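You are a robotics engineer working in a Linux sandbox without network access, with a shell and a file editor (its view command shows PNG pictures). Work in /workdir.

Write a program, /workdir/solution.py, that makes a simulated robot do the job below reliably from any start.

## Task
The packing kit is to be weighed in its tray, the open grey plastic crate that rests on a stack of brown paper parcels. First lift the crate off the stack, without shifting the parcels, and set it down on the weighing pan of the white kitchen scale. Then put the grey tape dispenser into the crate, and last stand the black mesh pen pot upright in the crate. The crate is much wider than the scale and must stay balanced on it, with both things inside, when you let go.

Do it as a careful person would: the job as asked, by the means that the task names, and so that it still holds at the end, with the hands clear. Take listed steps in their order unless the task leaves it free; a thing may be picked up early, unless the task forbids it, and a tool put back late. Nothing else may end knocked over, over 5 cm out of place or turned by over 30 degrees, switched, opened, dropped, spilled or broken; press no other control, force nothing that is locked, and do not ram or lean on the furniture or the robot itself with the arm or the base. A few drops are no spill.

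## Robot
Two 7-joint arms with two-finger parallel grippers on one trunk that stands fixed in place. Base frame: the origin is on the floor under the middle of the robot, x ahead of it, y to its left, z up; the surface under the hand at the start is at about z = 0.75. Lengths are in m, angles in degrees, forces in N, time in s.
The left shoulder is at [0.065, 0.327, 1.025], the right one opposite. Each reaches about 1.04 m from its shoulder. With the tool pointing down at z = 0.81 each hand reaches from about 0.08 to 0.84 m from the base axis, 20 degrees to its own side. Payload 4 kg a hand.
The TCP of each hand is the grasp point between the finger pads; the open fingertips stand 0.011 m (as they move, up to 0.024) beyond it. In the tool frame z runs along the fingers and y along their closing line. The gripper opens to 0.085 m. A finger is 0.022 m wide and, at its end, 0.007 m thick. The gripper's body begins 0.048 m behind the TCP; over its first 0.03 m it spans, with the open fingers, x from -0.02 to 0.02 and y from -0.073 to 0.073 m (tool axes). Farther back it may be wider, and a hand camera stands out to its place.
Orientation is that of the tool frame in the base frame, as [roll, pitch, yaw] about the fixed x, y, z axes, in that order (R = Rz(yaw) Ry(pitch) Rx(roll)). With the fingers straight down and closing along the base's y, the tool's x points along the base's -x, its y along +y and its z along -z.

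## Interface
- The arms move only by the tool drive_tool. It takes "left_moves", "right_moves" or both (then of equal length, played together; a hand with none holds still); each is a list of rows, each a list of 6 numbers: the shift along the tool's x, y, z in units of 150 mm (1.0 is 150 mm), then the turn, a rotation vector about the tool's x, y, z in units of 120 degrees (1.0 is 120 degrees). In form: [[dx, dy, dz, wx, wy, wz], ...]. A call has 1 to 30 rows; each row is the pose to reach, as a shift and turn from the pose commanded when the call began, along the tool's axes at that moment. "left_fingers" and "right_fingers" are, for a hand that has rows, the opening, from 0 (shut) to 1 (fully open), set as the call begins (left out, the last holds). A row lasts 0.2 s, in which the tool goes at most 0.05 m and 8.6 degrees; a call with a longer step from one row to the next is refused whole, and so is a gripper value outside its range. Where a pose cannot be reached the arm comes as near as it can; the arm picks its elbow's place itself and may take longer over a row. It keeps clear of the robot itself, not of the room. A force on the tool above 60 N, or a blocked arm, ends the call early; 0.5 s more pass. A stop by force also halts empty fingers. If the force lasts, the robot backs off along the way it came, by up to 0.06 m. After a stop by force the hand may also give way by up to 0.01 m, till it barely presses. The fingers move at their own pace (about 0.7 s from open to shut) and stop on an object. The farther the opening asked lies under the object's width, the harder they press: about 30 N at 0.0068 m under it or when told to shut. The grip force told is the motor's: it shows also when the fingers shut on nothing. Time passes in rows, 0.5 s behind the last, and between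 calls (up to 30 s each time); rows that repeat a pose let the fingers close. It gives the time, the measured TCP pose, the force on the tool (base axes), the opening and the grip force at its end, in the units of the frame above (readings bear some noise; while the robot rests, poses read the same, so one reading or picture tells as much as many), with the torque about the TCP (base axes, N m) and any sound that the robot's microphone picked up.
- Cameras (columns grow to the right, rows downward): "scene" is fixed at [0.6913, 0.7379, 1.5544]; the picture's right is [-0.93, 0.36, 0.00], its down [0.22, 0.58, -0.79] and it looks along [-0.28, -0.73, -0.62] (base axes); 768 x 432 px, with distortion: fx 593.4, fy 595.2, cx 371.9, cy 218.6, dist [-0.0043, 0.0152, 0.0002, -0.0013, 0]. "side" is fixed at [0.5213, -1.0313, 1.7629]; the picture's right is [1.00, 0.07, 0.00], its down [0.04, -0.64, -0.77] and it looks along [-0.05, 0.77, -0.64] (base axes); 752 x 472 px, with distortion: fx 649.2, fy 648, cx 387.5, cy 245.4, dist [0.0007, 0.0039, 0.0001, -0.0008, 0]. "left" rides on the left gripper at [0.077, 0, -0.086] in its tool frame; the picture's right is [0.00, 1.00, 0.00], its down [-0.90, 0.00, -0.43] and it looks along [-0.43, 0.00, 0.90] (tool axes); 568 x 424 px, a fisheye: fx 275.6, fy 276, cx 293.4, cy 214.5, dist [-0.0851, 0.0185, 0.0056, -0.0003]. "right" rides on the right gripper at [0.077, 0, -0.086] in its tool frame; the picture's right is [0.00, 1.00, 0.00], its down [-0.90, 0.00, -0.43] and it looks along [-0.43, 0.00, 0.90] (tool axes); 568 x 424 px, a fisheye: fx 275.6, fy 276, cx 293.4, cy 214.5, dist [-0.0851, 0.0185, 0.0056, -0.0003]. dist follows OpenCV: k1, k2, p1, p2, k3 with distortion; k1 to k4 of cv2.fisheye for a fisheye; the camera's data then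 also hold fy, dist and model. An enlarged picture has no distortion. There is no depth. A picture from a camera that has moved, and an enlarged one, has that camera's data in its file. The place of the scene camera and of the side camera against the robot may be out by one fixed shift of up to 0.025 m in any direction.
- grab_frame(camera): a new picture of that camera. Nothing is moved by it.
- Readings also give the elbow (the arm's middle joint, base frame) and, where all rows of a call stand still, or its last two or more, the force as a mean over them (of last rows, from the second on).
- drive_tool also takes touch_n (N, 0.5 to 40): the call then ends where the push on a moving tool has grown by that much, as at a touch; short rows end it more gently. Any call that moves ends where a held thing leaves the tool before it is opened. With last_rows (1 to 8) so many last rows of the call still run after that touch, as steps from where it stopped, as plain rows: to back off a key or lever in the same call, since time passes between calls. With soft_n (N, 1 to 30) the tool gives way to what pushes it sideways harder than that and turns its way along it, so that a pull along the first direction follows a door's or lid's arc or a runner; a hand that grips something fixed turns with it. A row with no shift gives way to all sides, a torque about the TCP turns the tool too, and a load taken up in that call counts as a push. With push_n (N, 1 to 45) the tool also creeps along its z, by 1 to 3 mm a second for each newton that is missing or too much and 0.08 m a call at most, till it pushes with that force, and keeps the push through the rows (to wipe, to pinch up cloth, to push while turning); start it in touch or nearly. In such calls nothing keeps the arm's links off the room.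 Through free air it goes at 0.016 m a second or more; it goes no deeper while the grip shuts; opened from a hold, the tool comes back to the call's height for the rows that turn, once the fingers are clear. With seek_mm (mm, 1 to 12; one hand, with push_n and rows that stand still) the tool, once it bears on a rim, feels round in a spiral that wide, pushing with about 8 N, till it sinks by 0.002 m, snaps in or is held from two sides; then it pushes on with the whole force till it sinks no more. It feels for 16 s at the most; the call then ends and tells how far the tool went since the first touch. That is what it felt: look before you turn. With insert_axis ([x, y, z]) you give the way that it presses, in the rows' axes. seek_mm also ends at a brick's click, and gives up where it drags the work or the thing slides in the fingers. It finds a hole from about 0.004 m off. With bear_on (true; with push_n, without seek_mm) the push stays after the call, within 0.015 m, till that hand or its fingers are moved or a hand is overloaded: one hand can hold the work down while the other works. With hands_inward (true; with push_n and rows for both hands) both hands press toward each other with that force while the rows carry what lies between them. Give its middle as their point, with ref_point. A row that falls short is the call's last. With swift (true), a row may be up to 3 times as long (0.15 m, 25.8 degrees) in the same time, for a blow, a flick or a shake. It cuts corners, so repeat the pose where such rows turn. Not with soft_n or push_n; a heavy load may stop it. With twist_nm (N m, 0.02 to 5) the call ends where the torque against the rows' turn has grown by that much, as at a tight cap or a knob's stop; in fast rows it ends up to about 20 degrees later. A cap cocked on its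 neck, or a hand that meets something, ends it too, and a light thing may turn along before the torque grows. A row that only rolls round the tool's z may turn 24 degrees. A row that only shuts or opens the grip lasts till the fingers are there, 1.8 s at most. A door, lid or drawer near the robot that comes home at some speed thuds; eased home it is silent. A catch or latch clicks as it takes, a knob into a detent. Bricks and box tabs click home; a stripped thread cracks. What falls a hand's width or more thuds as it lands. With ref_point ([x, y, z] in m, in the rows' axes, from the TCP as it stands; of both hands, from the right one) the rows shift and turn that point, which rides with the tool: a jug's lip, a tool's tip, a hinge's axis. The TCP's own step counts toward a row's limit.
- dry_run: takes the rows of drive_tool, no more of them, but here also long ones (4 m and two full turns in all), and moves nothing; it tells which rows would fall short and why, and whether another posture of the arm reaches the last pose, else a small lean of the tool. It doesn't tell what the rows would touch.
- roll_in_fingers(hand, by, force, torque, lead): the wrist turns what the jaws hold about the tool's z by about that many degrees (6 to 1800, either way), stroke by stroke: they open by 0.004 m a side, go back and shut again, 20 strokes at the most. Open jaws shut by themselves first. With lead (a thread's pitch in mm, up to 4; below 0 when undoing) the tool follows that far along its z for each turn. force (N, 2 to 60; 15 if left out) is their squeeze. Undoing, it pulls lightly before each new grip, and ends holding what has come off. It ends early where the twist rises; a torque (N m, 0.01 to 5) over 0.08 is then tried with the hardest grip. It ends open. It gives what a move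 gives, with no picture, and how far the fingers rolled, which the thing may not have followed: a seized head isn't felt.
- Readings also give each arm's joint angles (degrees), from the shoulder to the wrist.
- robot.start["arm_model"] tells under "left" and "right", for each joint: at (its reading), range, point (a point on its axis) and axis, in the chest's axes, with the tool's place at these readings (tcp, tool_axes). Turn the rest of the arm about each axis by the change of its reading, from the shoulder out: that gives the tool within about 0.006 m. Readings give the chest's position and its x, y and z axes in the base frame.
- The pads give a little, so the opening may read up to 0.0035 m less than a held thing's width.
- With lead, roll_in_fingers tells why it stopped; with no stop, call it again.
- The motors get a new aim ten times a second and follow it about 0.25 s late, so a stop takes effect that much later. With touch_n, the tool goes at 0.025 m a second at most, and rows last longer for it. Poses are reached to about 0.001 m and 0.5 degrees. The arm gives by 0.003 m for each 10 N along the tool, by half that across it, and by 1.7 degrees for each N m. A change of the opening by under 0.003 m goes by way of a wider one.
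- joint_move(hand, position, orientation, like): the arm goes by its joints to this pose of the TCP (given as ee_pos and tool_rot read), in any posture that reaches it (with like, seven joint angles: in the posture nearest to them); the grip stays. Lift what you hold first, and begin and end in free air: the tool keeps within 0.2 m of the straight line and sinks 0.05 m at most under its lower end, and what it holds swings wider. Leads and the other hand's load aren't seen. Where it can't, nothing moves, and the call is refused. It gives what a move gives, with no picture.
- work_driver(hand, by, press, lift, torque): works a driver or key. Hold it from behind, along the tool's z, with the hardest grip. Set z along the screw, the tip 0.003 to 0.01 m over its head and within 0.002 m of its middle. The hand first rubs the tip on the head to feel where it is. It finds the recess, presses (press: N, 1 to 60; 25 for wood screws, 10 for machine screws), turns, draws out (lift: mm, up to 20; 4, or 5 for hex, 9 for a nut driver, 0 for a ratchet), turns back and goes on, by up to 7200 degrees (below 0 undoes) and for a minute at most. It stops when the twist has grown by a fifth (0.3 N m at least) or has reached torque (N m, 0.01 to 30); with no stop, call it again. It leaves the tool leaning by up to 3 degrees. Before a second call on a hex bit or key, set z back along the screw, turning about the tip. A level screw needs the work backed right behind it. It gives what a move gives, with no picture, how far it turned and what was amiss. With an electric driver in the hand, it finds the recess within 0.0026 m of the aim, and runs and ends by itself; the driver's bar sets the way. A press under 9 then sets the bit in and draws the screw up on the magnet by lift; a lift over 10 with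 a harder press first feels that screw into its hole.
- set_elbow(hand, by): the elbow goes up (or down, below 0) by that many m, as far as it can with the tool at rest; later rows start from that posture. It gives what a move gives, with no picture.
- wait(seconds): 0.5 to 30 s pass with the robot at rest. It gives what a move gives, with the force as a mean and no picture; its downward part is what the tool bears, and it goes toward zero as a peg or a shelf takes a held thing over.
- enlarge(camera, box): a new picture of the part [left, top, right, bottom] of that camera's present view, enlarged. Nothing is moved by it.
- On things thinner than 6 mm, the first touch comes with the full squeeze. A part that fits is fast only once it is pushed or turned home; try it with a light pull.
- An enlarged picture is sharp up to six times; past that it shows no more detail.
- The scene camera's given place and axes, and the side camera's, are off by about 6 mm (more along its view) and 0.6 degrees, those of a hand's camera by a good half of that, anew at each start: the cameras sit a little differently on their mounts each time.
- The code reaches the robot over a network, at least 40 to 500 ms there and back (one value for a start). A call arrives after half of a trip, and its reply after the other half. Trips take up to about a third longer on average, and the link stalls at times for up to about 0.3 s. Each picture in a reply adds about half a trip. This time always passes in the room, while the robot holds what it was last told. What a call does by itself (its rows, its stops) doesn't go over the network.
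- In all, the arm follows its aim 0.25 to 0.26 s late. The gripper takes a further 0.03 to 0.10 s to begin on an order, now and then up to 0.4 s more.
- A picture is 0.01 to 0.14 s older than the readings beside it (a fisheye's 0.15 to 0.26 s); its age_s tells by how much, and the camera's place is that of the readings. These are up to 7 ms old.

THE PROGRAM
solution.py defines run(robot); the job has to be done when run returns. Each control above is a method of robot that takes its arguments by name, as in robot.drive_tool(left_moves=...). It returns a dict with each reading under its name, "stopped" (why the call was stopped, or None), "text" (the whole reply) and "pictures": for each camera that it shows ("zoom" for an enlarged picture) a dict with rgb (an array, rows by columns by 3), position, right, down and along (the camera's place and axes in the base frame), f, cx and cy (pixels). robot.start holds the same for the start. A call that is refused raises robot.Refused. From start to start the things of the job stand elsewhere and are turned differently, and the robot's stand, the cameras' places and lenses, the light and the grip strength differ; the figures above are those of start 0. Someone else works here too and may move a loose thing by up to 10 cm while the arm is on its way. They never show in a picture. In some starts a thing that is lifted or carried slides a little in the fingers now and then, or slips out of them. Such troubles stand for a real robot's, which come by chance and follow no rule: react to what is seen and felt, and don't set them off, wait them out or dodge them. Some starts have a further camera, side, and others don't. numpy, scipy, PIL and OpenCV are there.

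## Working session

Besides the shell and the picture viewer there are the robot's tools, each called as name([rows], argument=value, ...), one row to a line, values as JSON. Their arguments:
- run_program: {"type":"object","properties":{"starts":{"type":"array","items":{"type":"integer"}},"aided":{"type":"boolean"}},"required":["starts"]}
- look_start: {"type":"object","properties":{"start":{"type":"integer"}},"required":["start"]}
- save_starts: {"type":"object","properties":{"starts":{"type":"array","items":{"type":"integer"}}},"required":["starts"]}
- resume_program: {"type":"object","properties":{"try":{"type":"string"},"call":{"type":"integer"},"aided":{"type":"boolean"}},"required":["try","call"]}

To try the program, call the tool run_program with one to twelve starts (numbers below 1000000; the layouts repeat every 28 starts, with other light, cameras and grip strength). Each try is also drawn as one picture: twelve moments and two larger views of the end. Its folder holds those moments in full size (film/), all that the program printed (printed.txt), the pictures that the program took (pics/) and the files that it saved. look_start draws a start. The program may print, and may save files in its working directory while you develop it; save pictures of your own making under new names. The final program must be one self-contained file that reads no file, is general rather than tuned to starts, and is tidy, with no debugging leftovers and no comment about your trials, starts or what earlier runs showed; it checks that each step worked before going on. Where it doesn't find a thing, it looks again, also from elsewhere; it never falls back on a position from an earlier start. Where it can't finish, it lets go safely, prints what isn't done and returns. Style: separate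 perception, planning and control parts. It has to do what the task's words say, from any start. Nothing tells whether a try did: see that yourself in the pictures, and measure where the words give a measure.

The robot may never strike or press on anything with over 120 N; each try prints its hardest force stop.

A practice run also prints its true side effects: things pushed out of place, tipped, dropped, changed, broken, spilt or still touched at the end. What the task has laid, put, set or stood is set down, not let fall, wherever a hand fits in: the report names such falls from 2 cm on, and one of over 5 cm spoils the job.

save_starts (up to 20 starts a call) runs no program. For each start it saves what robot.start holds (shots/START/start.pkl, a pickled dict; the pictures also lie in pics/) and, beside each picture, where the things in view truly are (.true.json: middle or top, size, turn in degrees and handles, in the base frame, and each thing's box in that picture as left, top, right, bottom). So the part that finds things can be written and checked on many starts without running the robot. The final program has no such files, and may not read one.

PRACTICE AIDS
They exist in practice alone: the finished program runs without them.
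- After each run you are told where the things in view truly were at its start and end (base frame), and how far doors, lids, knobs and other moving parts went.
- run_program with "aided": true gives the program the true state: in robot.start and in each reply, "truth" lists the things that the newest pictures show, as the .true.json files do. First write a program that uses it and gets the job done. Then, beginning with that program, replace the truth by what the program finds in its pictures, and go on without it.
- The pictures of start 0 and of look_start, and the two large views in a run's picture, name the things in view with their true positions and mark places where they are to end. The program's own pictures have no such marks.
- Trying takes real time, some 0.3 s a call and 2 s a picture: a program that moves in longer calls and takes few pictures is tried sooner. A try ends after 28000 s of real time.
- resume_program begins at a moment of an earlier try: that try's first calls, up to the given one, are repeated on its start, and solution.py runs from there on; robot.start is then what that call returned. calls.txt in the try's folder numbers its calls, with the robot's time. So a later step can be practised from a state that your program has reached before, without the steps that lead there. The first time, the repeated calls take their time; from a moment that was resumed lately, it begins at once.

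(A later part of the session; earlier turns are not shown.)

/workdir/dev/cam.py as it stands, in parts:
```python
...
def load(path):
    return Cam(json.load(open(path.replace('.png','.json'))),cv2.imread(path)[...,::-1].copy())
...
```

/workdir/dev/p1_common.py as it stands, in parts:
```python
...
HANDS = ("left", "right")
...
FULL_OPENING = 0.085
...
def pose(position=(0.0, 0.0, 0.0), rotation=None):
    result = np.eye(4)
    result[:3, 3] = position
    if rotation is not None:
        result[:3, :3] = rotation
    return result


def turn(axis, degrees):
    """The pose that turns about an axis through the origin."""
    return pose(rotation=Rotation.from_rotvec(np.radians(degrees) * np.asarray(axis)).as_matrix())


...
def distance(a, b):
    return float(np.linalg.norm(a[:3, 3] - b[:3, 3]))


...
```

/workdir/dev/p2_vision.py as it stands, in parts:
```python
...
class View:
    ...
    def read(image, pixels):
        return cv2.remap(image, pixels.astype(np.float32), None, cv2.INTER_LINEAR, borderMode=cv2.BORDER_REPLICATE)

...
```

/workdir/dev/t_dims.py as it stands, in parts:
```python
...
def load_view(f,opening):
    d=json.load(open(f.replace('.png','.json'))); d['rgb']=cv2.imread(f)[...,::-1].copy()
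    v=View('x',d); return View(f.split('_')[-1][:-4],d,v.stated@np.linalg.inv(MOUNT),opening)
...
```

```bash
cd /workdir && cat dev/t_start.py dev/t_dims.py dev/xlib.py dev/sheet.py; cat runs/006_start5/solution.py | tail -120
```

```text
import sys,pickle,json,glob,time
exec(open('/workdir/dev/p1_common.py').read()+open('/workdir/dev/p2_vision.py').read())
NAME={'crate':'delivery crate','scale':'kitchen scale','dispenser':'tape dispenser','pot':'pen pot','stack':'wrapped pack of box blanks','fan':'desk fan'}
def truth(i):
    T={}
    for j in (i%28,i%28+28):
      for f in glob.glob(f'/workdir/shots/{j}/pics/*.true.json'):
        for t in json.load(open(f))['things']: T.setdefault(t['name'],t)
    pan=T['kitchen scale pan']['top']; c=T['delivery crate']['centre']
    return {'crate':level_pose(c[0],c[1],0.86),'stack':level_pose(c[0],c[1],0.75),'scale':level_pose(pan[0]-0.018,pan[1],0.75),
      'dispenser':level_pose(*T['tape dispenser']['centre'][:2],0.75,T['tape dispenser']['yaw']),'pot':level_pose(*T['pen pot']['centre'][:2],0.75),'fan':level_pose(pan[0]+0.367,pan[1]+0.01,0.75)}
def tool_of(s,h): return pose(s[h+'_ee_pos'],Rotation.from_euler('xyz',s[h+'_tool_rot'],degrees=True).as_matrix())
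def start_view(s,c): return View(c,s['pictures'][c],*( (tool_of(s,c),s[c+'_width']) if c in HANDS else ()))
def draw(view,sights,k=2):
    im=cv2.resize(view.picture['rgb'][...,::-1].copy(),None,fx=k,fy=k,interpolation=cv2.INTER_CUBIC)
    m=cv2.resize(view.usable,None,fx=k,fy=k,interpolation=cv2.INTER_NEAREST); im[m==0,2]=np.minimum(255,im[m==0,2].astype(int)+70)
    for s in sights:
        for m in s.matches:
            if m.view is not view: continue
            e=m.errors(s.frame); px=view.project(place(s.frame,m.points))
            for p,w,er in zip(px,m.weights,e):
                cv2.circle(im,tuple(np.round((p+0.5)*k-0.5).astype(int)),1,(0,255,0) if w>0.5 and abs(er)<1.3 else (255,0,255),-1)
    return im
if __name__=='__main__':
  for i in map(int,sys.argv[2:]):
    s=pickle.load(open(f'/workdir/shots/{i}/start.pkl','rb')); T=truth(i); out=[]; ims=[]
    for c,kinds in (('right',['scale','dispenser','fan','stack']),('left',['crate','pot'])):
        v=start_view(s,c); S=[]
        for k in kinds:
            t=time.time(); z=T[k][2,3]
            scr=solids_of('crate',T['crate']) if k!='crate' else []
            cs=candidates(v,SHAPES[k],upright_attitudes(k,z),*((T[k][:3,3],0.06) if k=='stack' else ((0.55,0.25 if c=='left' else -0.2),0.45)),4)
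            r=sorted([fit([v],k,f,screens=scr) for f in cs],key=lambda r:-r.score*min(r.seen,0.3))
            if r:
                b=r[0]; d=(b.frame-T[k])[:2,3]*1000; o=[x for x in r if distance(x.frame,b.frame)>0.03]
                out.append(f"{k[:4]} {d[0]:.0f},{d[1]:.0f},{wrap(yaw_of(b.frame)-yaw_of(T[k])):.0f} s{b.score:.2f}/{b.seen:.2f}"+(f" ({o[0].score:.2f})" if o else '')+(f" {time.time()-t:.1f}s" if i==0 else '')); S.append(b)
            else: out.append(k+' none')
        ims.append(draw(v,S))
    print(i,' | '.join(out))
    if sys.argv[1]=='d': cv2.imwrite('/workdir/dev/s1.png',np.hstack(ims))
import sys; sys.argv=['x']
exec(open('/workdir/dev/t_start.py').read().split("if __name__")[0])
from scipy.optimize import least_squares
MOUNT=pose((0.077,0,-0.086),Rotation.from_matrix(np.array([[0,1,0],[-0.9026,0,-0.4305],[-0.4305,0,0.9026]]).T).as_matrix())
def load_view(f,opening):
    d=json.load(open(f.replace('.png','.json'))); d['rgb']=cv2.imread(f)[...,::-1].copy()
    v=View('x',d); return View(f.split('_')[-1][:-4],d,v.stated@np.linalg.inv(MOUNT),opening)
if __name__=='__main__':
  data=[]
  for n,i in enumerate([5,8,13,14,19,21]):
    T=truth(i); fs=sorted(glob.glob(f'/workdir/runs/006_start{i}/pics/*_right.png'))[1:5]
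    for f,o in zip(fs,[0.085,0.085,0.038,0.038]):
        v=load_view(f,o)
        for k in ('crate','scale'):
            cs=candidates(v,SHAPES[k],upright_attitudes(k,T[k][2,3],[0]),T[k][:3,3],0.016,1)
            if not cs: continue
            s=fit([v],k,cs[0],ANYHOW)
            if s.score>0.45: data.append((n,k,T[k],s.matches[0]))
  print(len(data))
  def res(p):
    out=[p[:36].reshape(6,6).ravel()/np.tile([.004]*3+[.006]*3,6)]
    hz,px,py,hs,bz,rx,ry,rz,sx,sy,sz,bx,by=p[36:]
    for n,k,Tk,m in data:
        P=m.points.copy()
        if k=='crate':
            h=P[:,2]<0.05; low=P[:,2]<0.009
            r=np.round(P[:,0]/0.048); c=np.round(P[:,1]/0.043); off=P[:,:2]-np.c_[r*0.048,c*0.043]
            Q=np.c_[r*px+off[:,0]*hs/0.013,c*py+off[:,1]*hs/0.013,np.where(low,bz,hz)]
            P=np.where(h[:,None],Q,np.c_[P[:,0]*rx/0.15,P[:,1]*ry/0.18,0*P[:,0]+rz])
        else:
            b=P[:,2]>0.0185
            P=np.where(b[:,None],P+[bx,by,0],np.c_[P[:,0]*sx/0.11,P[:,1]*sy/0.085,0*P[:,0]+sz])
        d=p[6*n:6*n+6]; cam=m.view.stated@pose(d[:3],Rotation.from_rotvec(d[3:]).as_matrix())
        out.append(np.sum((m.view.project(place(Tk,P),cam)-m.pixels)*m.normals,1)*m.weights)
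    return np.concatenate(out)
  p0=np.r_[np.zeros(36),0.012,0.048,0.043,0.013,0.006,0.15,0.18,0.118,0.11,0.085,0.017,0,0]
  r=least_squares(res,p0,loss='cauchy',f_scale=0.7,x_scale=0.003)
  print(np.round(r.x[:36].reshape(6,6)*[1000,1000,1000,57.3,57.3,57.3],2)); print(dict(zip('hz px py hs bz rx ry rz sx sy sz bx by'.split(),np.round(r.x[36:],4).tolist())),np.median(np.abs(r.fun)))
import numpy as np, cv2, json, pickle
from scipy.spatial.transform import Rotation as Rot
HANDS=('left','right')
def down(yaw=0.0,lean=0.0,side=0.0):
    return (Rot.from_euler('z',yaw,degrees=True)*Rot.from_euler('y',-lean,degrees=True)*Rot.from_euler('x',side,degrees=True)).as_matrix()@np.diag([-1.,1,-1])
class X:
    def __init__(s,robot):
        s.r=robot; s.last=robot.start; s.n=0; s.truth={}
        s.take(robot.start)
    def take(s,rep):
        if 'left_ee_pos' in rep: s.last=rep
        for t in rep.get('truth',[]) or []:
            s.truth[t['name']]=t
        return rep
    def pose(s,h):
        return np.array(s.last[h+'_ee_pos']),Rot.from_euler('xyz',s.last[h+'_tool_rot'],degrees=True).as_matrix()
    def rows(s,h,p1,R1,n):
        p,R=s.pose(h)
        d=R.T@(np.array(p1)-p); w=Rot.from_matrix(R.T@R1).as_rotvec(degrees=True)
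        return [list(np.r_[d/0.15,w/120]*(i+1)/n) for i in range(n)]
    def move(s,goals,fingers={},step=0.035,hold=0,**kw):
        while True:
            n=1
            for h,(p1,R1) in goals.items():
                p,R=s.pose(h)
                n=max(n,int(np.ceil(np.linalg.norm(np.array(p1)-p)/step)),int(np.ceil(np.degrees(Rot.from_matrix(R.T@R1).magnitude())/7)))
            a={}
            for h,(p1,R1) in goals.items():
                r=s.rows(h,p1,R1,n); r=(r+[r[-1]]*hold)[:30]
                a[h+'_moves']=r
                if h in fingers: a[h+'_fingers']=fingers[h]
            rep=s.take(s.r.drive_tool(**a,**kw))
            if n<=30 or rep['stopped']: break
        s.show('move',rep)
        return rep
    def grip(s,f,n=5):
        a={}
        for h,v in f.items(): a[h+'_moves']=[[0]*6]*n; a[h+'_fingers']=v
        rep=s.take(s.r.drive_tool(**a)); s.show('grip',rep); return rep
    def show(s,tag,rep):
        print(tag,'t',rep['time_s'],rep['stopped'],list(rep.get('pictures',{})))
        for h in HANDS: print('   ',h,rep[h+'_ee_pos'],rep[h+'_tool_rot'],'F',rep[h+'_contact_force'],'T',rep[h+'_ft_torque'],'w',rep[h+'_width'],rep[h+'_grip_force'],'J',rep[h+'_joint angles'])
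import cv2, sys, numpy as np
def sheet(files,out,cols,w):
    ims=[]
    for f in files:
        im=cv2.imread(f)
        if im is None: im=np.zeros((100,150,3),np.uint8)
        ims.append((f,im))
    h=int(w*ims[0][1].shape[0]/ims[0][1].shape[1])
    rows=(len(ims)+cols-1)//cols
    S=np.zeros((rows*h,cols*w,3),np.uint8)
    for i,(f,im) in enumerate(ims):
        im=cv2.resize(im,(w,h),interpolation=cv2.INTER_AREA)
        cv2.putText(im,f[-34:],(3,12),0,0.4,(0,255,255),1)
        S[i//cols*h:(i//cols+1)*h,i%cols*w:(i%cols+1)*w]=im
    cv2.imwrite(out,S)
if __name__=='__main__':
    sheet(sys.argv[4:],sys.argv[1],int(sys.argv[2]),int(sys.argv[3]))
import numpy as np, cv2, json, pickle
from scipy.spatial.transform import Rotation as Rot
HANDS=('left','right')
def down(yaw=0.0,lean=0.0,side=0.0):
    return (Rot.from_euler('z',yaw,degrees=True)*Rot.from_euler('y',-lean,degrees=True)*Rot.from_euler('x',side,degrees=True)).as_matrix()@np.diag([-1.,1,-1])
class X:
    def __init__(s,robot):
        s.r=robot; s.last=robot.start; s.n=0; s.truth={}
        s.take(robot.start)
    def take(s,rep):
        if 'left_ee_pos' in rep: s.last=rep
        for t in rep.get('truth',[]) or []:
            s.truth[t['name']]=t
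        return rep
    def pose(s,h):
        return np.array(s.last[h+'_ee_pos']),Rot.from_euler('xyz',s.last[h+'_tool_rot'],degrees=True).as_matrix()
    def rows(s,h,p1,R1,n):
        p,R=s.pose(h)
        d=R.T@(np.array(p1)-p); w=Rot.from_matrix(R.T@R1).as_rotvec(degrees=True)
        return [list(np.r_[d/0.15,w/120]*(i+1)/n) for i in range(n)]
    def move(s,goals,fingers={},step=0.035,hold=0,**kw):
        while True:
            n=1
            for h,(p1,R1) in goals.items():
                p,R=s.pose(h)
                n=max(n,int(np.ceil(np.linalg.norm(np.array(p1)-p)/step)),int(np.ceil(np.degrees(Rot.from_matrix(R.T@R1).magnitude())/7)))
            a={}
            for h,(p1,R1) in goals.items():
                r=s.rows(h,p1,R1,n); r=(r+[r[-1]]*hold)[:30]
                a[h+'_moves']=r
                if h in fingers: a[h+'_fingers']=fingers[h]
            rep=s.take(s.r.drive_tool(**a,**kw))
            if n<=30 or rep['stopped']: break
        s.show('move',rep)
        return rep
    def grip(s,f,n=5):
        a={}
        for h,v in f.items(): a[h+'_moves']=[[0]*6]*n; a[h+'_fingers']=v
        rep=s.take(s.r.drive_tool(**a)); s.show('grip',rep); return rep
    def show(s,tag,rep):
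        print(tag,'t',rep['time_s'],rep['stopped'],list(rep.get('pictures',{})))
        for h in HANDS: print('   ',h,rep[h+'_ee_pos'],rep[h+'_tool_rot'],'F',rep[h+'_contact_force'],'T',rep[h+'_ft_torque'],'w',rep[h+'_width'],rep[h+'_grip_force'],'J',rep[h+'_joint angles'])
NAMES=['delivery crate','kitchen scale','tape dispenser','pen pot']
def run(robot):
    x=X(robot); T=x.truth
    def show(tag,rep):
        if rep['stopped'] and 'as much as was asked' not in rep['stopped'] or rep.get('heard'): print('  !!',rep['time_s'],rep['stopped'],rep.get('heard'),[ (rep[h+'_ee_pos'],rep[h+'_width']) for h in HANDS])
    x.show=show
    seen={n:None for n in NAMES}
    def see(h,tag):
        x.take(robot.grab_frame(camera=h)); out=[]
        for n in NAMES:
            if n in T:
                v=(T[n]['centre'],T[n]['yaw'],T[n]['tilt'])
                if v!=seen[n]: out.append((n.split()[-1],v)); seen[n]=v
        print(tag,x.last['time_s'],x.last[h+'_ee_pos'],x.last[h+'_width'],x.last[h+'_grip_force'],x.last[h+'_contact_force'][2],out)
    C=lambda n:np.array(T[n]['centre'])
    see('right','start')
    def both(c,yaw,z,**k):
        a=np.radians(yaw); u=np.array([-np.sin(a),np.cos(a),0])*0.175; c=np.r_[c[:2],z]
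        return x.move({'left':(c+u,down(yaw)),'right':(c-u,down(yaw))},hold=2,**k)
    cy=lambda:(T['delivery crate']['yaw']+180)%180-90
    both(C('delivery crate'),cy(),1.1); see('right','high')
    both(C('delivery crate'),cy(),1.03,fingers={'left':0.45,'right':0.45}); see('right','hover')
    both(C('delivery crate'),cy(),1.03)
    both(C('delivery crate'),cy(),0.974,step=0.005,touch_n=5); see('right','down')
    x.grip({'left':0,'right':0})
    c=C('delivery crate'); both(c,cy(),1.005,step=0.01); see('right','lifted')
    goal=np.array(T['kitchen scale pan']['top'])+[0.052,0,0]
    both((c+goal)/2,5,1.005,step=0.025); see('right','mid')
    both(goal,10,1.005,step=0.025); see('right','over')
    both(goal,10,0.90,step=0.015)
    both(goal,10,0.87,step=0.002,touch_n=3); see('right','set')
    x.grip({'left':0.35,'right':0.35})
    both(goal,10,1.0,step=0.02); see('right','released')
    x.move({'left':([0.4,0.35,1.1],down(0)),'right':([0.4,-0.4,1.0],down(0))},fingers={'right':1})
    for k in range(3):
        see('right','tape far')
        ty=lambda:(T['tape dispenser']['yaw']-0)%180-180
        x.move({'right':(np.r_[C('tape dispenser')[:2],0.98],down(max(ty(),-90)))},hold=1,fingers={'right':1})
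        x.move({'right':(np.r_[C('tape dispenser')[:2],0.98],down(ty()))},hold=1); see('right','tape high')
        x.move({'right':(np.r_[C('tape dispenser')[:2],0.85],down(ty()))},hold=2); see('right','tape hover')
        if T['tape dispenser']['tilt']>20 or C('tape dispenser')[2]>0.8: break
        x.move({'right':(np.r_[C('tape dispenser')[:2],0.85],down(ty()))},hold=2)
        x.move({'right':(np.r_[C('tape dispenser')[:2],0.778],down(ty()))},step=0.005,touch_n=5); see('right','tape down')
        x.grip({'right':0}); p,R=x.pose('right')
        x.move({'right':(np.r_[p[:2],0.95],R)},step=0.02); see('right','tape lifted')
        if x.last['right_width']<0.03: continue
        t=goal+[-0.045,-0.04,0]
        x.move({'right':(np.r_[t[:2],0.95],down(-80))},step=0.025,hold=2); see('right','tape over')
        if x.last['right_width']<0.03: continue
        x.move({'right':(np.r_[t[:2],0.84],down(-80))},step=0.015)
        x.move({'right':(np.r_[t[:2],0.80],down(-80))},step=0.002,touch_n=4); see('right','tape set')
        x.grip({'right':0.9})
        x.move({'right':(np.r_[t[:2],1.0],down(-80))},step=0.025); see('right','tape released')
        break
    p,R=x.pose('right'); x.move({'right':(np.r_[p[:2],1.05],R)})
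    x.move({'right':([0.35,-0.42,1.08],down(-60))})
    for k in range(3):
        lean=30 if C('pen pot')[0]>0.72 else 10
        G=lambda dx,z:(np.r_[C('pen pot')[:2]+[dx,0.039],z],down(0,lean))
        x.move({'left':G(-0.08,1.03)},hold=1,fingers={'left':0.5}); see('left','pot high')
        x.move({'left':G(-0.02,0.89)},hold=2); see('left','pot hover')
        if T['pen pot']['tilt']>20 or C('pen pot')[2]>0.81: break
        x.move({'left':G(-0.02,0.89)},hold=2)
        x.move({'left':G(0,0.838)},step=0.005,touch_n=3); see('left','pot down')
        x.grip({'left':0}); p,R=x.pose('left')
        x.move({'left':(np.r_[p[:2],1.01],R)},step=0.02); see('left','pot lifted')
        if x.last['left_width']<0.0015: continue
        t=goal+[0.04,0.09,0]
        x.move({'left':(np.r_[t[:2],1.01],R)},step=0.025,hold=2); see('left','pot over')
        if x.last['left_width']<0.0015: continue
        x.move({'left':(np.r_[t[:2],0.90],R)},step=0.015)
        x.move({'left':(np.r_[t[:2],0.86],R)},step=0.002,touch_n=2.5); see('left','pot set')
        x.grip({'left':0.35})
        x.move({'left':(np.r_[t[:2]-[0.04,0],1.0],R)},step=0.025); see('left','pot released')
        break
```

View /workdir/dev/s1.png

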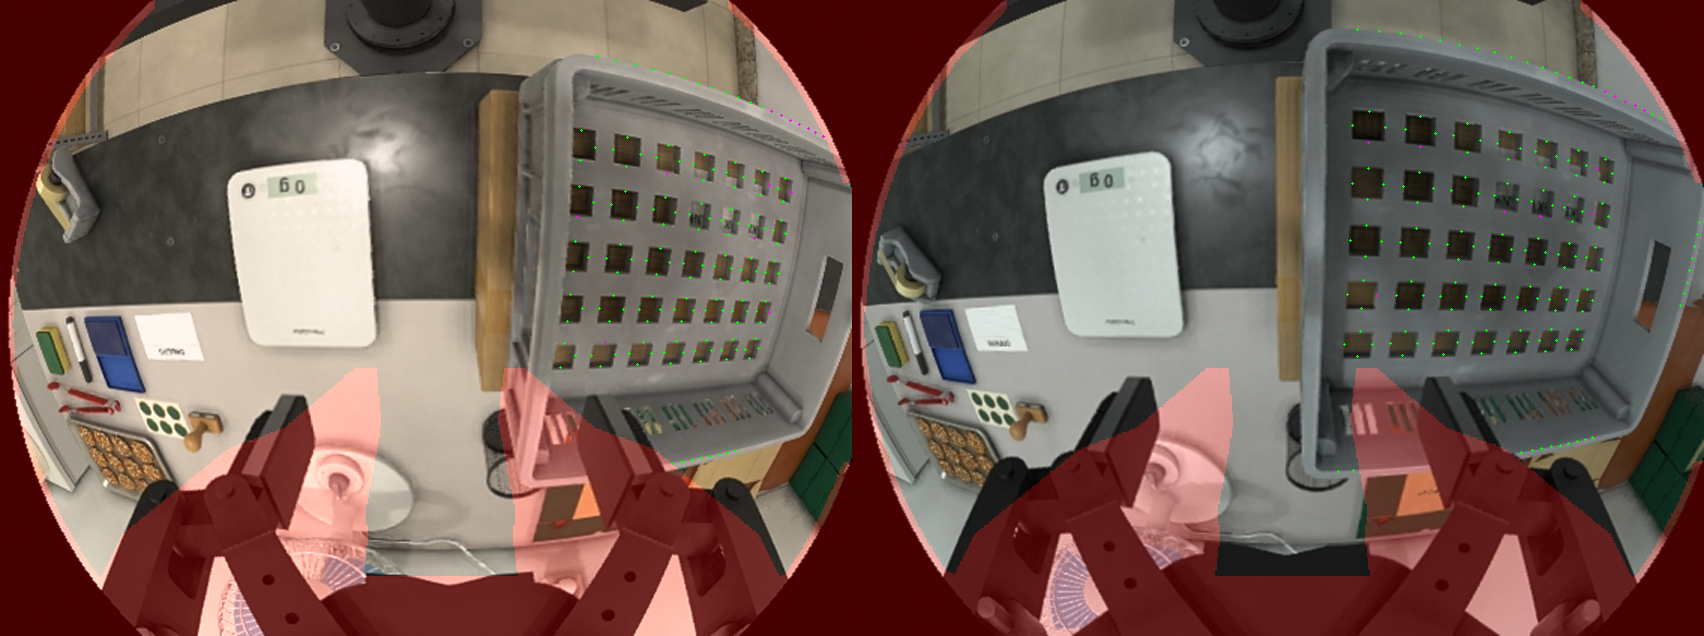

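```bash
cd /workdir && ls runs/006_start5 runs/006_start5/pics | head -120; cat runs/006_start5/calls.txt | head -30; cat shots/0/pics/000_right.json; cat shots/0/pics/000_right.true.json | head -c 1500
```

```text
runs/006_start5:
calls.txt
film
film.png
pics
printed.txt
solution.py

runs/006_start5/pics:
000_left.json
000_left.png
000_right.json
000_right.png
000_scene.json
000_scene.png
000_side.json
000_side.png
001_right.json
001_right.png
003_right.json
003_right.png
006_right.json
006_right.png
010_right.json
010_right.png
013_right.json
013_right.png
016_right.json
016_right.png
018_right.json
018_right.png
022_right.json
022_right.png
026_right.json
026_right.png
028_right.json
028_right.png
032_right.json
032_right.png
034_right.json
034_right.png
038_right.json
038_right.png
041_right.json
041_right.png
044_right.json
044_right.png
048_right.json
048_right.png
051_right.json
051_right.png
057_left.json
057_left.png
059_left.json
059_left.png
063_left.json
063_left.png
066_left.json
066_left.png
069_left.json
069_left.png
073_left.json
073_left.png
076_left.json
076_left.png
1 0.2 s grab_frame
2 3.8 s drive_tool
3 3.9 s grab_frame
4 7.0 s drive_tool
5 7.2 s grab_frame
6 10.0 s drive_tool
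7 14.4 s drive_tool
8 14.6 s grab_frame
9 16.7 s drive_tool
10 18.5 s drive_tool
11 18.6 s grab_frame
12 21.6 s drive_tool
13 21.8 s grab_frame
14 24.7 s drive_tool
15 24.8 s grab_frame
16 27.5 s drive_tool
17 30.5 s drive_tool
18 30.6 s grab_frame
19 32.5 s drive_tool
20 34.8 s drive_tool
21 34.9 s grab_frame
22 37.6 s drive_tool
23 37.7 s grab_frame
24 41.0 s drive_tool
25 42.0 s drive_tool
26 42.1 s grab_frame
27 44.0 s drive_tool
28 44.1 s grab_frame
29 45.5 s drive_tool
30 49.1 s drive_tool
{"position": [0.2881, -0.0841, 1.267], "right": [0.0014, 1.0, 0.0011], "down": [0.9023, -0.0018, 0.4311], "along": [0.4311, 0.0004, -0.9023], "f": 275.6, "cx": 293.4, "cy": 214.5, "fy": 276.0, "dist": [-0.0851, 0.0185, 0.0056, -0.0003], "model": "fisheye", "age_s": 0.206}{"time_s": 0.0, "things": [{"name": "delivery crate", "centre": [0.41, 0.25, 0.92], "size": [0.36, 0.3, 0.12], "yaw": -90.0, "tilt": 0, "foot_top_z": [0.86, 0.98], "handles": [[0.41, 0.425, 0.965], [0.41, 0.075, 0.965]], "box": [370, 69, 577, 293]}, {"name": "kitchen scale pan", "top": [0.458, -0.15, 0.768], "size": [0.146, 0.14], "yaw": -90.0}, {"name": "tape dispenser", "centre": [0.324, -0.349, 0.786], "size": [0.15, 0.058, 0.072], "yaw": 23.0, "tilt": 0, "foot_top_z": [0.75, 0.822], "box": [120, 76, 197, 162]}, {"name": "crate", "top": [0.41, 0.25, 0.872], "size": [0.322, 0.262], "yaw": -90.0}, {"name": "pen pot", "centre": [0.771, 0.115, 0.799], "size": [0.08, 0.08, 0.098], "yaw": -28.0, "tilt": 0, "foot_top_z": [0.75, 0.848], "box": [351, 281, 390, 333]}, {"name": "wrapped pack of box blanks", "centre": [0.41, 0.25, 0.832], "size": [0.4, 0.28, 0.055], "yaw": -90.0, "tilt": 0, "foot_top_z": [0.805, 0.86], "box": [355, 83, 529, 246]}, {"name": "wrapped pack of box blanks", "centre": [0.41, 0.25, 0.777], "size":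 [0.4, 0.28, 0.055], "yaw": -90.0, "tilt": 0, "foot_top_z": [0.75, 0.805], "box": [350, 84, 380, 230]}, {"name": "kitchen scale tare button", "centre": [0.354, -0.205, 0.769], "handles": [[0.354, -0.205, 0.771]], "moves": "slides", "axis": [0.0, 0.0, -1.0], "now": -0.0, "shut_open": [0.0, 0.002], "box": [223, 123, 234, 134]}, {"name": "kitchen scale", "centre": [0.44, -0.15, 0.759], "size": [0.17, 0.22, 0.018], "yaw": -90.0, "tilt": 0, "foot_top_z": [0.75, 0.768], "
```

```bash
cd /workdir && cat runs/006_start5/printed.txt | cut -c1-260; grep -n -i "dry" -A6 runs/003_start12/printed.txt | cut -c1-900 | head -40
```

```text
start 0.0 [0.4428, -0.1238, 1.1218] 0.0851 0.0 -0.3 [('crate', ([0.51, 0.35, 0.92], -90.0, 0)), ('scale', ([0.54, -0.05, 0.759], -90.0, 0)), ('dispenser', ([0.424, -0.535, 0.786], 100.0, 0)), ('pot', ([0.83, 0.182, 0.799], -106.0, 0))]
high 3.8 [0.4964, 0.1144, 1.1041] 0.0851 0.0 -0.1 []
hover 7.0 [0.5006, 0.1371, 1.0763] 0.0383 0.0 0.1 []
down 14.4 [0.5112, 0.1762, 0.9755] 0.0383 0.0 0.4 []
lifted 18.5 [0.5097, 0.1747, 1.0029] 0.0098 44.1 -4.0 [('crate', ([0.509, 0.35, 0.949], -90.0, 0))]
mid 21.6 [0.5761, -0.0245, 1.007] 0.0098 44.0 -2.7 [('crate', ([0.56, 0.15, 0.951], -85.0, 0))]
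over 24.7 [0.6411, -0.2218, 1.0046] 0.0098 43.0 -3.7 [('crate', ([0.61, -0.049, 0.951], -80.0, 1))]
set 30.5 [0.6399, -0.2228, 0.8832] 0.0098 44.3 -3.6 [('crate', ([0.61, -0.051, 0.828], -80.0, 0))]
released 34.8 [0.6398, -0.223, 1.0008] 0.0296 0.1 0.1 []
tape far 37.6 [0.4012, -0.3996, 0.9988] 0.0854 0.1 -0.1 []
tape high 42.0 [0.4237, -0.5354, 0.9803] 0.0854 0.0 0.1 []
tape hover 44.0 [0.4236, -0.5352, 0.8486] 0.0854 0.1 0.1 []
tape down 49.1 [0.4234, -0.5358, 0.7779] 0.0854 0.0 0.4 []
tape lifted 53.7 [0.424, -0.5368, 0.9498] 0.0581 43.7 -6.2 [('dispenser', ([0.424, -0.536, 0.957], 100.0, 0))]
tape over 58.7 [0.5646, -0.0895, 0.9499] 0.0581 43.5 -6.2 [('dispenser', ([0.564, -0.089, 0.957], 100.0, 0))]
tape set 65.6 [0.565, -0.089, 0.8082] 0.0581 43.8 -5.2 [('dispenser', ([0.565, -0.088, 0.816], 100.0, 0))]
tape released 69.9 [0.5658, -0.0908, 1.0005] 0.0762 0.1 -0.6 []
pot high 77.4 [0.7503, 0.2205, 1.0291] 0.0424 0.1 0.1 []
pot hover 79.6 [0.8104, 0.2214, 0.8903] 0.0424 0.1 0.6 []
pot down 84.0 [0.8293, 0.2204, 0.8379] 0.0424 0.1 -0.1 []
pot lifted 88.7 [0.8294, 0.2213, 1.0097] 0.008 43.8 -1.6 [('pot', ([0.832, 0.186, 0.971], -103.0, 1))]
pot over 92.3 [0.651, 0.0409, 1.0107] 0.008 43.7 -1.3 [('pot', ([0.653, 0.005, 0.972], -103.0, 1))]
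pot set 98.9 [0.6501, 0.0398, 0.8683] 0.008 43.5 0.1 [('pot', ([0.653, 0.005, 0.829], -103.0, 1))]
pot released 102.7 [0.6101, 0.0415, 0.9998] 0.0301 0.1 -0.3 [('pot', ([0.652, 0.005, 0.829], -103.0, 0))]
```

```bash
cd /workdir && cat > dev/t_mask.py <<'EOF'
exec(open('/workdir/dev/t_dims.py').read().split("if __name__=='__main__':\n  data")[0])
ims=[]
for f,o in [('034_right',0.085),('044_right',0.058),('059_left',0.0425),('018_right',0.010)]:
    v=load_view(f'/workdir/runs/006_start5/pics/{f}.png',o)
    im=cv2.resize((255*(v.picture['rgb'][...,::-1]/255.)**0.6).astype(np.uint8),None,fx=1.5,fy=1.5)
    m=cv2.resize(v.usable,None,fx=1.5,fy=1.5,interpolation=cv2.INTER_NEAREST)
    cv2.drawContours(im,cv2.findContours(m,cv2.RETR_LIST,cv2.CHAIN_APPROX_NONE)[0],-1,(0,0,255),1)
    ims.append(im)
cv2.imwrite('/workdir/dev/s1.png',np.vstack([np.hstack(ims[:2]),np.hstack(ims[2:])]))
EOF
python3 dev/t_mask.py
```

```text
(no output)
```

View /workdir/dev/s1.png

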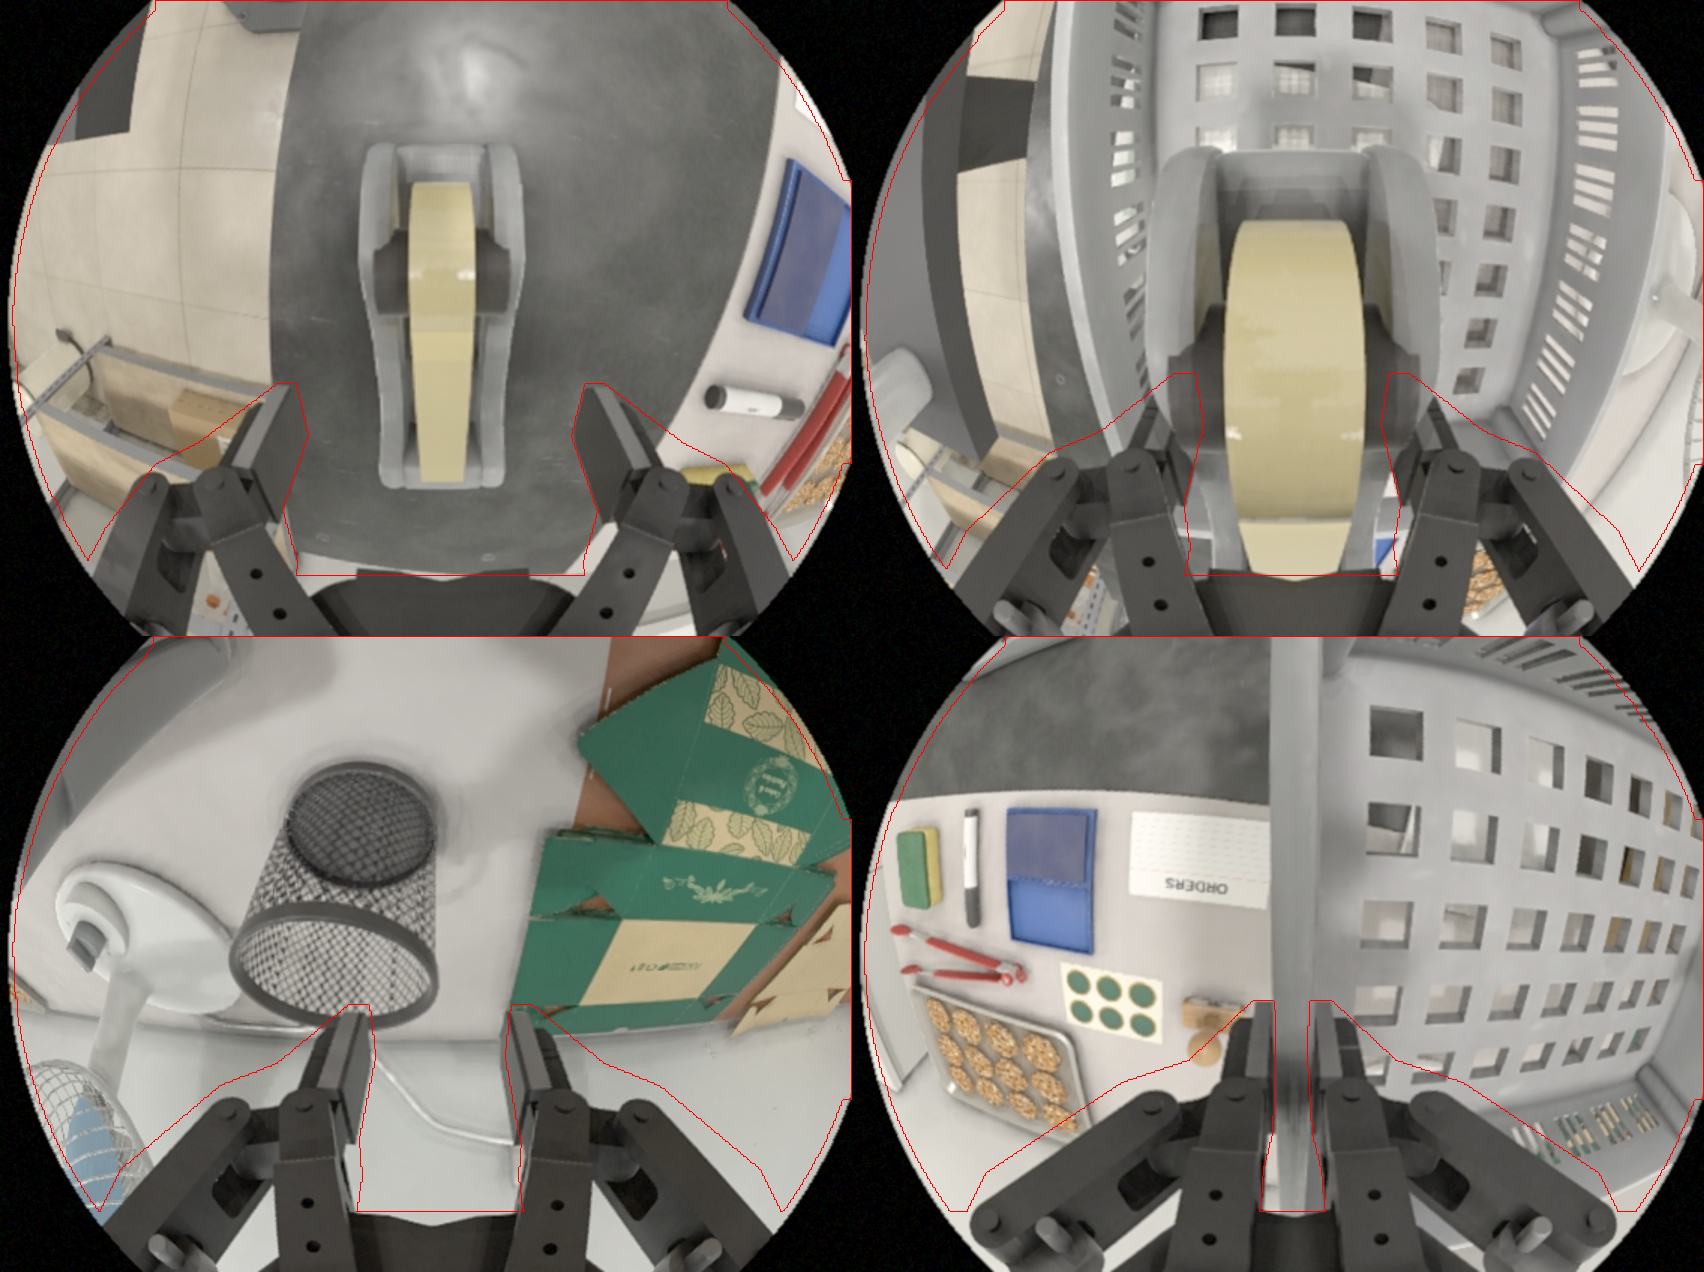

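```bash
cd /workdir && grep -l "dry" runs/*/solution.py runs/*/printed.txt runs/*/calls.txt; for d in runs/003_start12 runs/004_start12 runs/005_start12; do echo $d; grep -n -i -E "short|reach|rows" $d/printed.txt | cut -c1-700 | head -12; done; python3 - <<'EOF'
import pickle
s=pickle.load(open('/workdir/shots/0/start.pkl','rb'))
print(s.keys()); print(s['arm_model'])
EOF
```

```text
runs/003_start12
13:left hand out of reach, approached as far as the arm can: row 12 (row 12: joint 4 at its end (1 is at the shoulder); short by 0.017 m and 0.0 degrees)
26:dict_keys(['stopped', 'time_s', 'left_ee_pos', 'left_tool_rot', 'left_contact_force', 'left_ft_torque', 'left_width', 'left_grip_force', 'left_joint angles', 'left_elbow', 'left hand out of reach, approached as far as the arm can', 'right_ee_pos', 'right_tool_rot', 'right_contact_force', 'right_ft_torque', 'right_width', 'right_grip_force', 'right_joint angles', 'right_elbow', "left joints allow a turn about the tool's z of", "right joints allow a turn about the tool's z of", 'chest position', 'chest axes'])
runs/004_start12
runs/005_start12
dict_keys(['stopped', 'text', 'time_s', 'left_ee_pos', 'left_tool_rot', 'left_contact_force', 'left_ft_torque', 'left_width', 'left_grip_force', 'left_joint angles', 'left_elbow', 'right_ee_pos', 'right_tool_rot', 'right_contact_force', 'right_ft_torque', 'right_width', 'right_grip_force', 'right_joint angles', 'right_elbow', 'chest position', 'chest axes', 'pictures', 'arm_model'])
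{'left': {'at': [119.3, -19.11, 82.45, 87.62, 19.04, 94.61, 144.31], 'range': [[-175.0, 175.0], [-126.0, 126.0], [-175.0, 175.0], [2.0, 145.0], [-175.0, 175.0], [-117.0, 117.0], [-175.0, 175.0]], 'point': [[0.06, 0.33, -0.1284], [0.0647, 0.3274, 0.0], [0.104, 0.3843, 0.1988], [0.134, 0.4396, 0.3996], [0.2991, 0.3137, 0.4189], [0.3848, 0.252, 0.4276], [0.385, 0.2517, 0.2601]], 'axis': [[0.0, 0.0, -1.0], [0.8721, -0.4894, 0.0], [0.1602, 0.2855, 0.9449], [0.5731, 0.7525, -0.3246], [0.8097, -0.5811, 0.0823], [0.583, 0.8125, 0.0005], [0.0019, -0.0007, -1.0]], 'slides': [False, False, False, False, False, False, False], 'tcp': [0.3853, 0.2516, 0.1181], 'tool_axes': [[-1.0, -0.0005, -0.0019], [-0.0005, 1.0, -0.0007], [0.0019, -0.0007, -1.0]]}, 'right': {'at': [38.41, 11.3, -0.03, 68.91, 0.0, 99.78, 141.55], 'range': [[-175.0, 175.0], [-126.0, 126.0], [-175.0, 175.0], [2.0, 145.0], [-175.0, 175.0], [-117.0, 117.0], [-175.0, 175.0]], 'point': [[0.06, -0.33, -0.1284], [0.0633, -0.3342, 0.0], [0.0996, -0.3136, 0.2063], [0.128, -0.283, 0.4126], [0.2849, -0.1503, 0.448], [0.3666, -0.0853, 0.466], [0.3664, -0.0851, 0.2986]], 'axis': [[0.0, 0.0, 1.0], [-0.6212, 0.7836, 0.0], [-0.1536, -0.1218, -0.9806], [-0.6216, 0.7833, 0.0001], [-0.7719, -0.6126, -0.17], [-0.6216, 0.7833, 0.0001], [0.0, -0.0001, 1.0]], 'slides': [False, False, False, False, False, False, False], 'tcp': [0.3664, -0.0851, 0.1565], 'tool_axes': [[-1.0, 0.0003, 0.0], [0.0003, 1.0, 0.0001], [0.0, 0.0001, -1.0]]}}
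```

```bash
cd /workdir && cat > dev/p4_control.py <<'EOF'
# ======================================================================================
# Control: the arms and the fingers
# ======================================================================================

class Setback(Exception):
    """Something went otherwise than planned, so the job has to look again."""


class Slip(Setback):
    """A held thing has left the fingers."""


class Arms:
    """Drives the two hands along paths of tool poses and keeps their latest readings."""

    ROWS_A_CALL = 28
    SETTLING_ROWS = 2

    def __init__(self, robot):
        self.robot = robot
        self.readings = robot.start

    def tool(self, hand):
        rotation = Rotation.from_euler("xyz", self.readings[f"{hand}_tool_rot"], degrees=True)
        return pose(self.readings[f"{hand}_ee_pos"], rotation.as_matrix())

    def opening(self, hand):
        return self.readings[f"{hand}_width"]

    def load(self, hand):
        """The weight that the hand bears; below zero where it presses down."""
        return -self.readings[f"{hand}_contact_force"][2]

    def _rows(self, hand, path):
        relative = np.linalg.inv(self.tool(hand)) @ np.asarray(path)
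        turns = Rotation.from_matrix(relative[:, :3, :3]).as_rotvec(degrees=True)
        return np.hstack([relative[:, :3, 3] / 0.15, turns / 120.0]).tolist()

    def _drive(self, **arguments):
        """Makes one call and tells whether it ended at the touch that was asked for."""
        try:
            self.readings = self.robot.drive_tool(**arguments)
        except self.robot.Refused as refusal:
            raise Setback(f"a move was refused: {refusal}") from refusal
        stopped = self.readings["stopped"]
        if stopped and "left the tool" in stopped:
            raise Slip("the held thing slipped out of the fingers")
        if stopped and "as much as was asked" not in stopped:
            raise Setback(f"a move was stopped: {stopped}")
        return bool(stopped)

    def follow(self, paths, touch=None):
        """Plays the hands' paths together. With touch (N), tells whether a touch ended them early."""
        count = max(len(path) for path in paths.values())
        guard = {"touch_n": touch} if touch else {}
        for first in range(0, count, self.ROWS_A_CALL):
            last = first + self.ROWS_A_CALL
            steps = np.arange(first, last if last < count else count + self.SETTLING_ROWS)
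            moves = {f"{hand}_moves": self._rows(hand, path[np.minimum(steps, len(path) - 1)])
                     for hand, path in paths.items()}
            if self._drive(**moves, **guard):
                return True
            for hand, path in paths.items():
                if distance(self.tool(hand), path[min(steps[-1], len(path) - 1)]) > 0.008:
                    raise Setback(f"the {hand} hand fell short of its path")
        return False

    def set_fingers(self, hands, opening):
        """Opens the fingers to a width; at zero they shut with their full force."""
        if opening and all(abs(self.opening(hand) - opening) < 0.003 for hand in hands):
            return
        arguments = {}
        for hand in hands:
            arguments[f"{hand}_moves"] = [[0.0] * 6] * 5
            arguments[f"{hand}_fingers"] = min(opening / FULL_OPENING, 1.0)
        self._drive(**arguments)

    def weigh(self, hands):
        """The steady load on each of the hands."""
        self.readings = self.robot.wait(seconds=0.5)
        return np.array([self.load(hand) for hand in hands])

    def can_follow(self, hand, path):
        """Whether the robot says that the hand reaches every pose along the path."""
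        picks = np.unique(np.linspace(0, len(path) - 1, 30).round().astype(int))
        try:
            reply = self.robot.dry_run(**{f"{hand}_moves": self._rows(hand, path[picks])})
        except self.robot.Refused:
            return False
        return reply


EOF
cat > dev/hook.py <<'EOF'


# ---- development only ----
import pickle as _pickle, time as _time
class _Recorder:
    def __init__(s, robot):
        s._r = robot; s.Refused = robot.Refused; s.start = robot.start; s._f = open('record.pkl', 'wb'); s._put('start', {}, robot.start)
    def _put(s, name, args, rep):
        if isinstance(rep, dict) and rep.get('pictures'):
            rep = dict(rep); rep['pictures'] = {k: dict(v, rgb=cv2.imencode('.png', v['rgb'])[1]) for k, v in rep['pictures'].items() if k in HANDS or k == 'zoom'}
        _pickle.dump((name, args, rep), s._f); s._f.flush()
    def __getattr__(s, name):
        def call(**a):
            try: rep = getattr(s._r, name)(**a)
            except s.Refused as e:
                s._put(name, a, 'REFUSED ' + str(e)); raise
            s._put(name, a, rep); return rep
        return call
_run = run
def run(robot):
    _run(_Recorder(robot))
EOF
cat > dev/exp1.py <<'EOF'
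def down(p,yaw=0,lean=0): return pose(p)@turn(Z,yaw)@turn(Y,180-lean)
def line(a,b,step=0.035):
    w=Rotation.from_matrix(a[:3,:3].T@b[:3,:3]).as_rotvec(); n=int(max(1,np.ceil(distance(a,b)/step),np.ceil(np.degrees(np.linalg.norm(w))/6)))
    return np.array([pose(a[:3,3]+(b[:3,3]-a[:3,3])*t,a[:3,:3]@Rotation.from_rotvec(w*t).as_matrix()) for t in np.arange(1,n+1)/n])
def run(robot):
    A=Arms(robot); T={t['name']:t for t in robot.start['truth']}
    pan=np.array(T['kitchen scale pan']['top']); c=np.array(T['delivery crate']['centre'])
    def dry(h,goals):
        p=[A.tool(h)]
        for g in goals: p+=list(line(p[-1],g))
        r=A.can_follow(h,np.array(p[1:])); print(h,r and {k:v for k,v in r.items() if k!='truth'})
    if abs(c[0]-0.41)<0.01 and abs(c[1]-0.25)<0.01:
        dry('right',[down((0.5,-0.2,1.0))]); dry('right',[down((0.9,-0.2,1.0)),down((0.5,-0.2,1.0))]); dry('right',[down((0.5,-0.3,1.0),80)])
        dry('left',[down((0.41,0.525,1.0))]); dry('right',[down((0.5,-0.3,1.0),-140),down((0.5,-0.3,1.0),-280)])
    def go(**g):
        A.follow({h:line(A.tool(h),p) for h,p in g.items()})
        for h in g: robot.grab_frame(camera=h)
    go(right=down((pan[0]+0.03,pan[1]-0.12,1.06),-90),left=down((c[0]+0.05,c[1]+0.03,1.13),90))
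    go(right=down((pan[0]+0.03,pan[1]+0.02,1.06),0,20),left=down((c[0]+0.08,c[1]+0.08,1.13),0,20))
    go(right=down((pan[0]-0.05,pan[1]-0.33,1.0),-30,0))
EOF
cat > dev/build.sh <<'EOF'
#!/bin/bash
# usage: build.sh final|dev|<exp file>
cd /workdir/dev
case $1 in
 final) cat p1_common.py p2_vision.py p3_planning.py p4_control.py p5_job.py > ../solution.py;;
 dev) cat p1_common.py p2_vision.py p3_planning.py p4_control.py p5_job.py hook.py > ../solution.py;;
 *) cat p1_common.py p4_control.py $1 hook.py > ../solution.py;;
esac
python3 -c "import ast;ast.parse(open('/workdir/solution.py').read())" && wc -l ../solution.py
EOF
chmod +x dev/build.sh; dev/build.sh exp1.py
```

```text
298 ../solution.py
```

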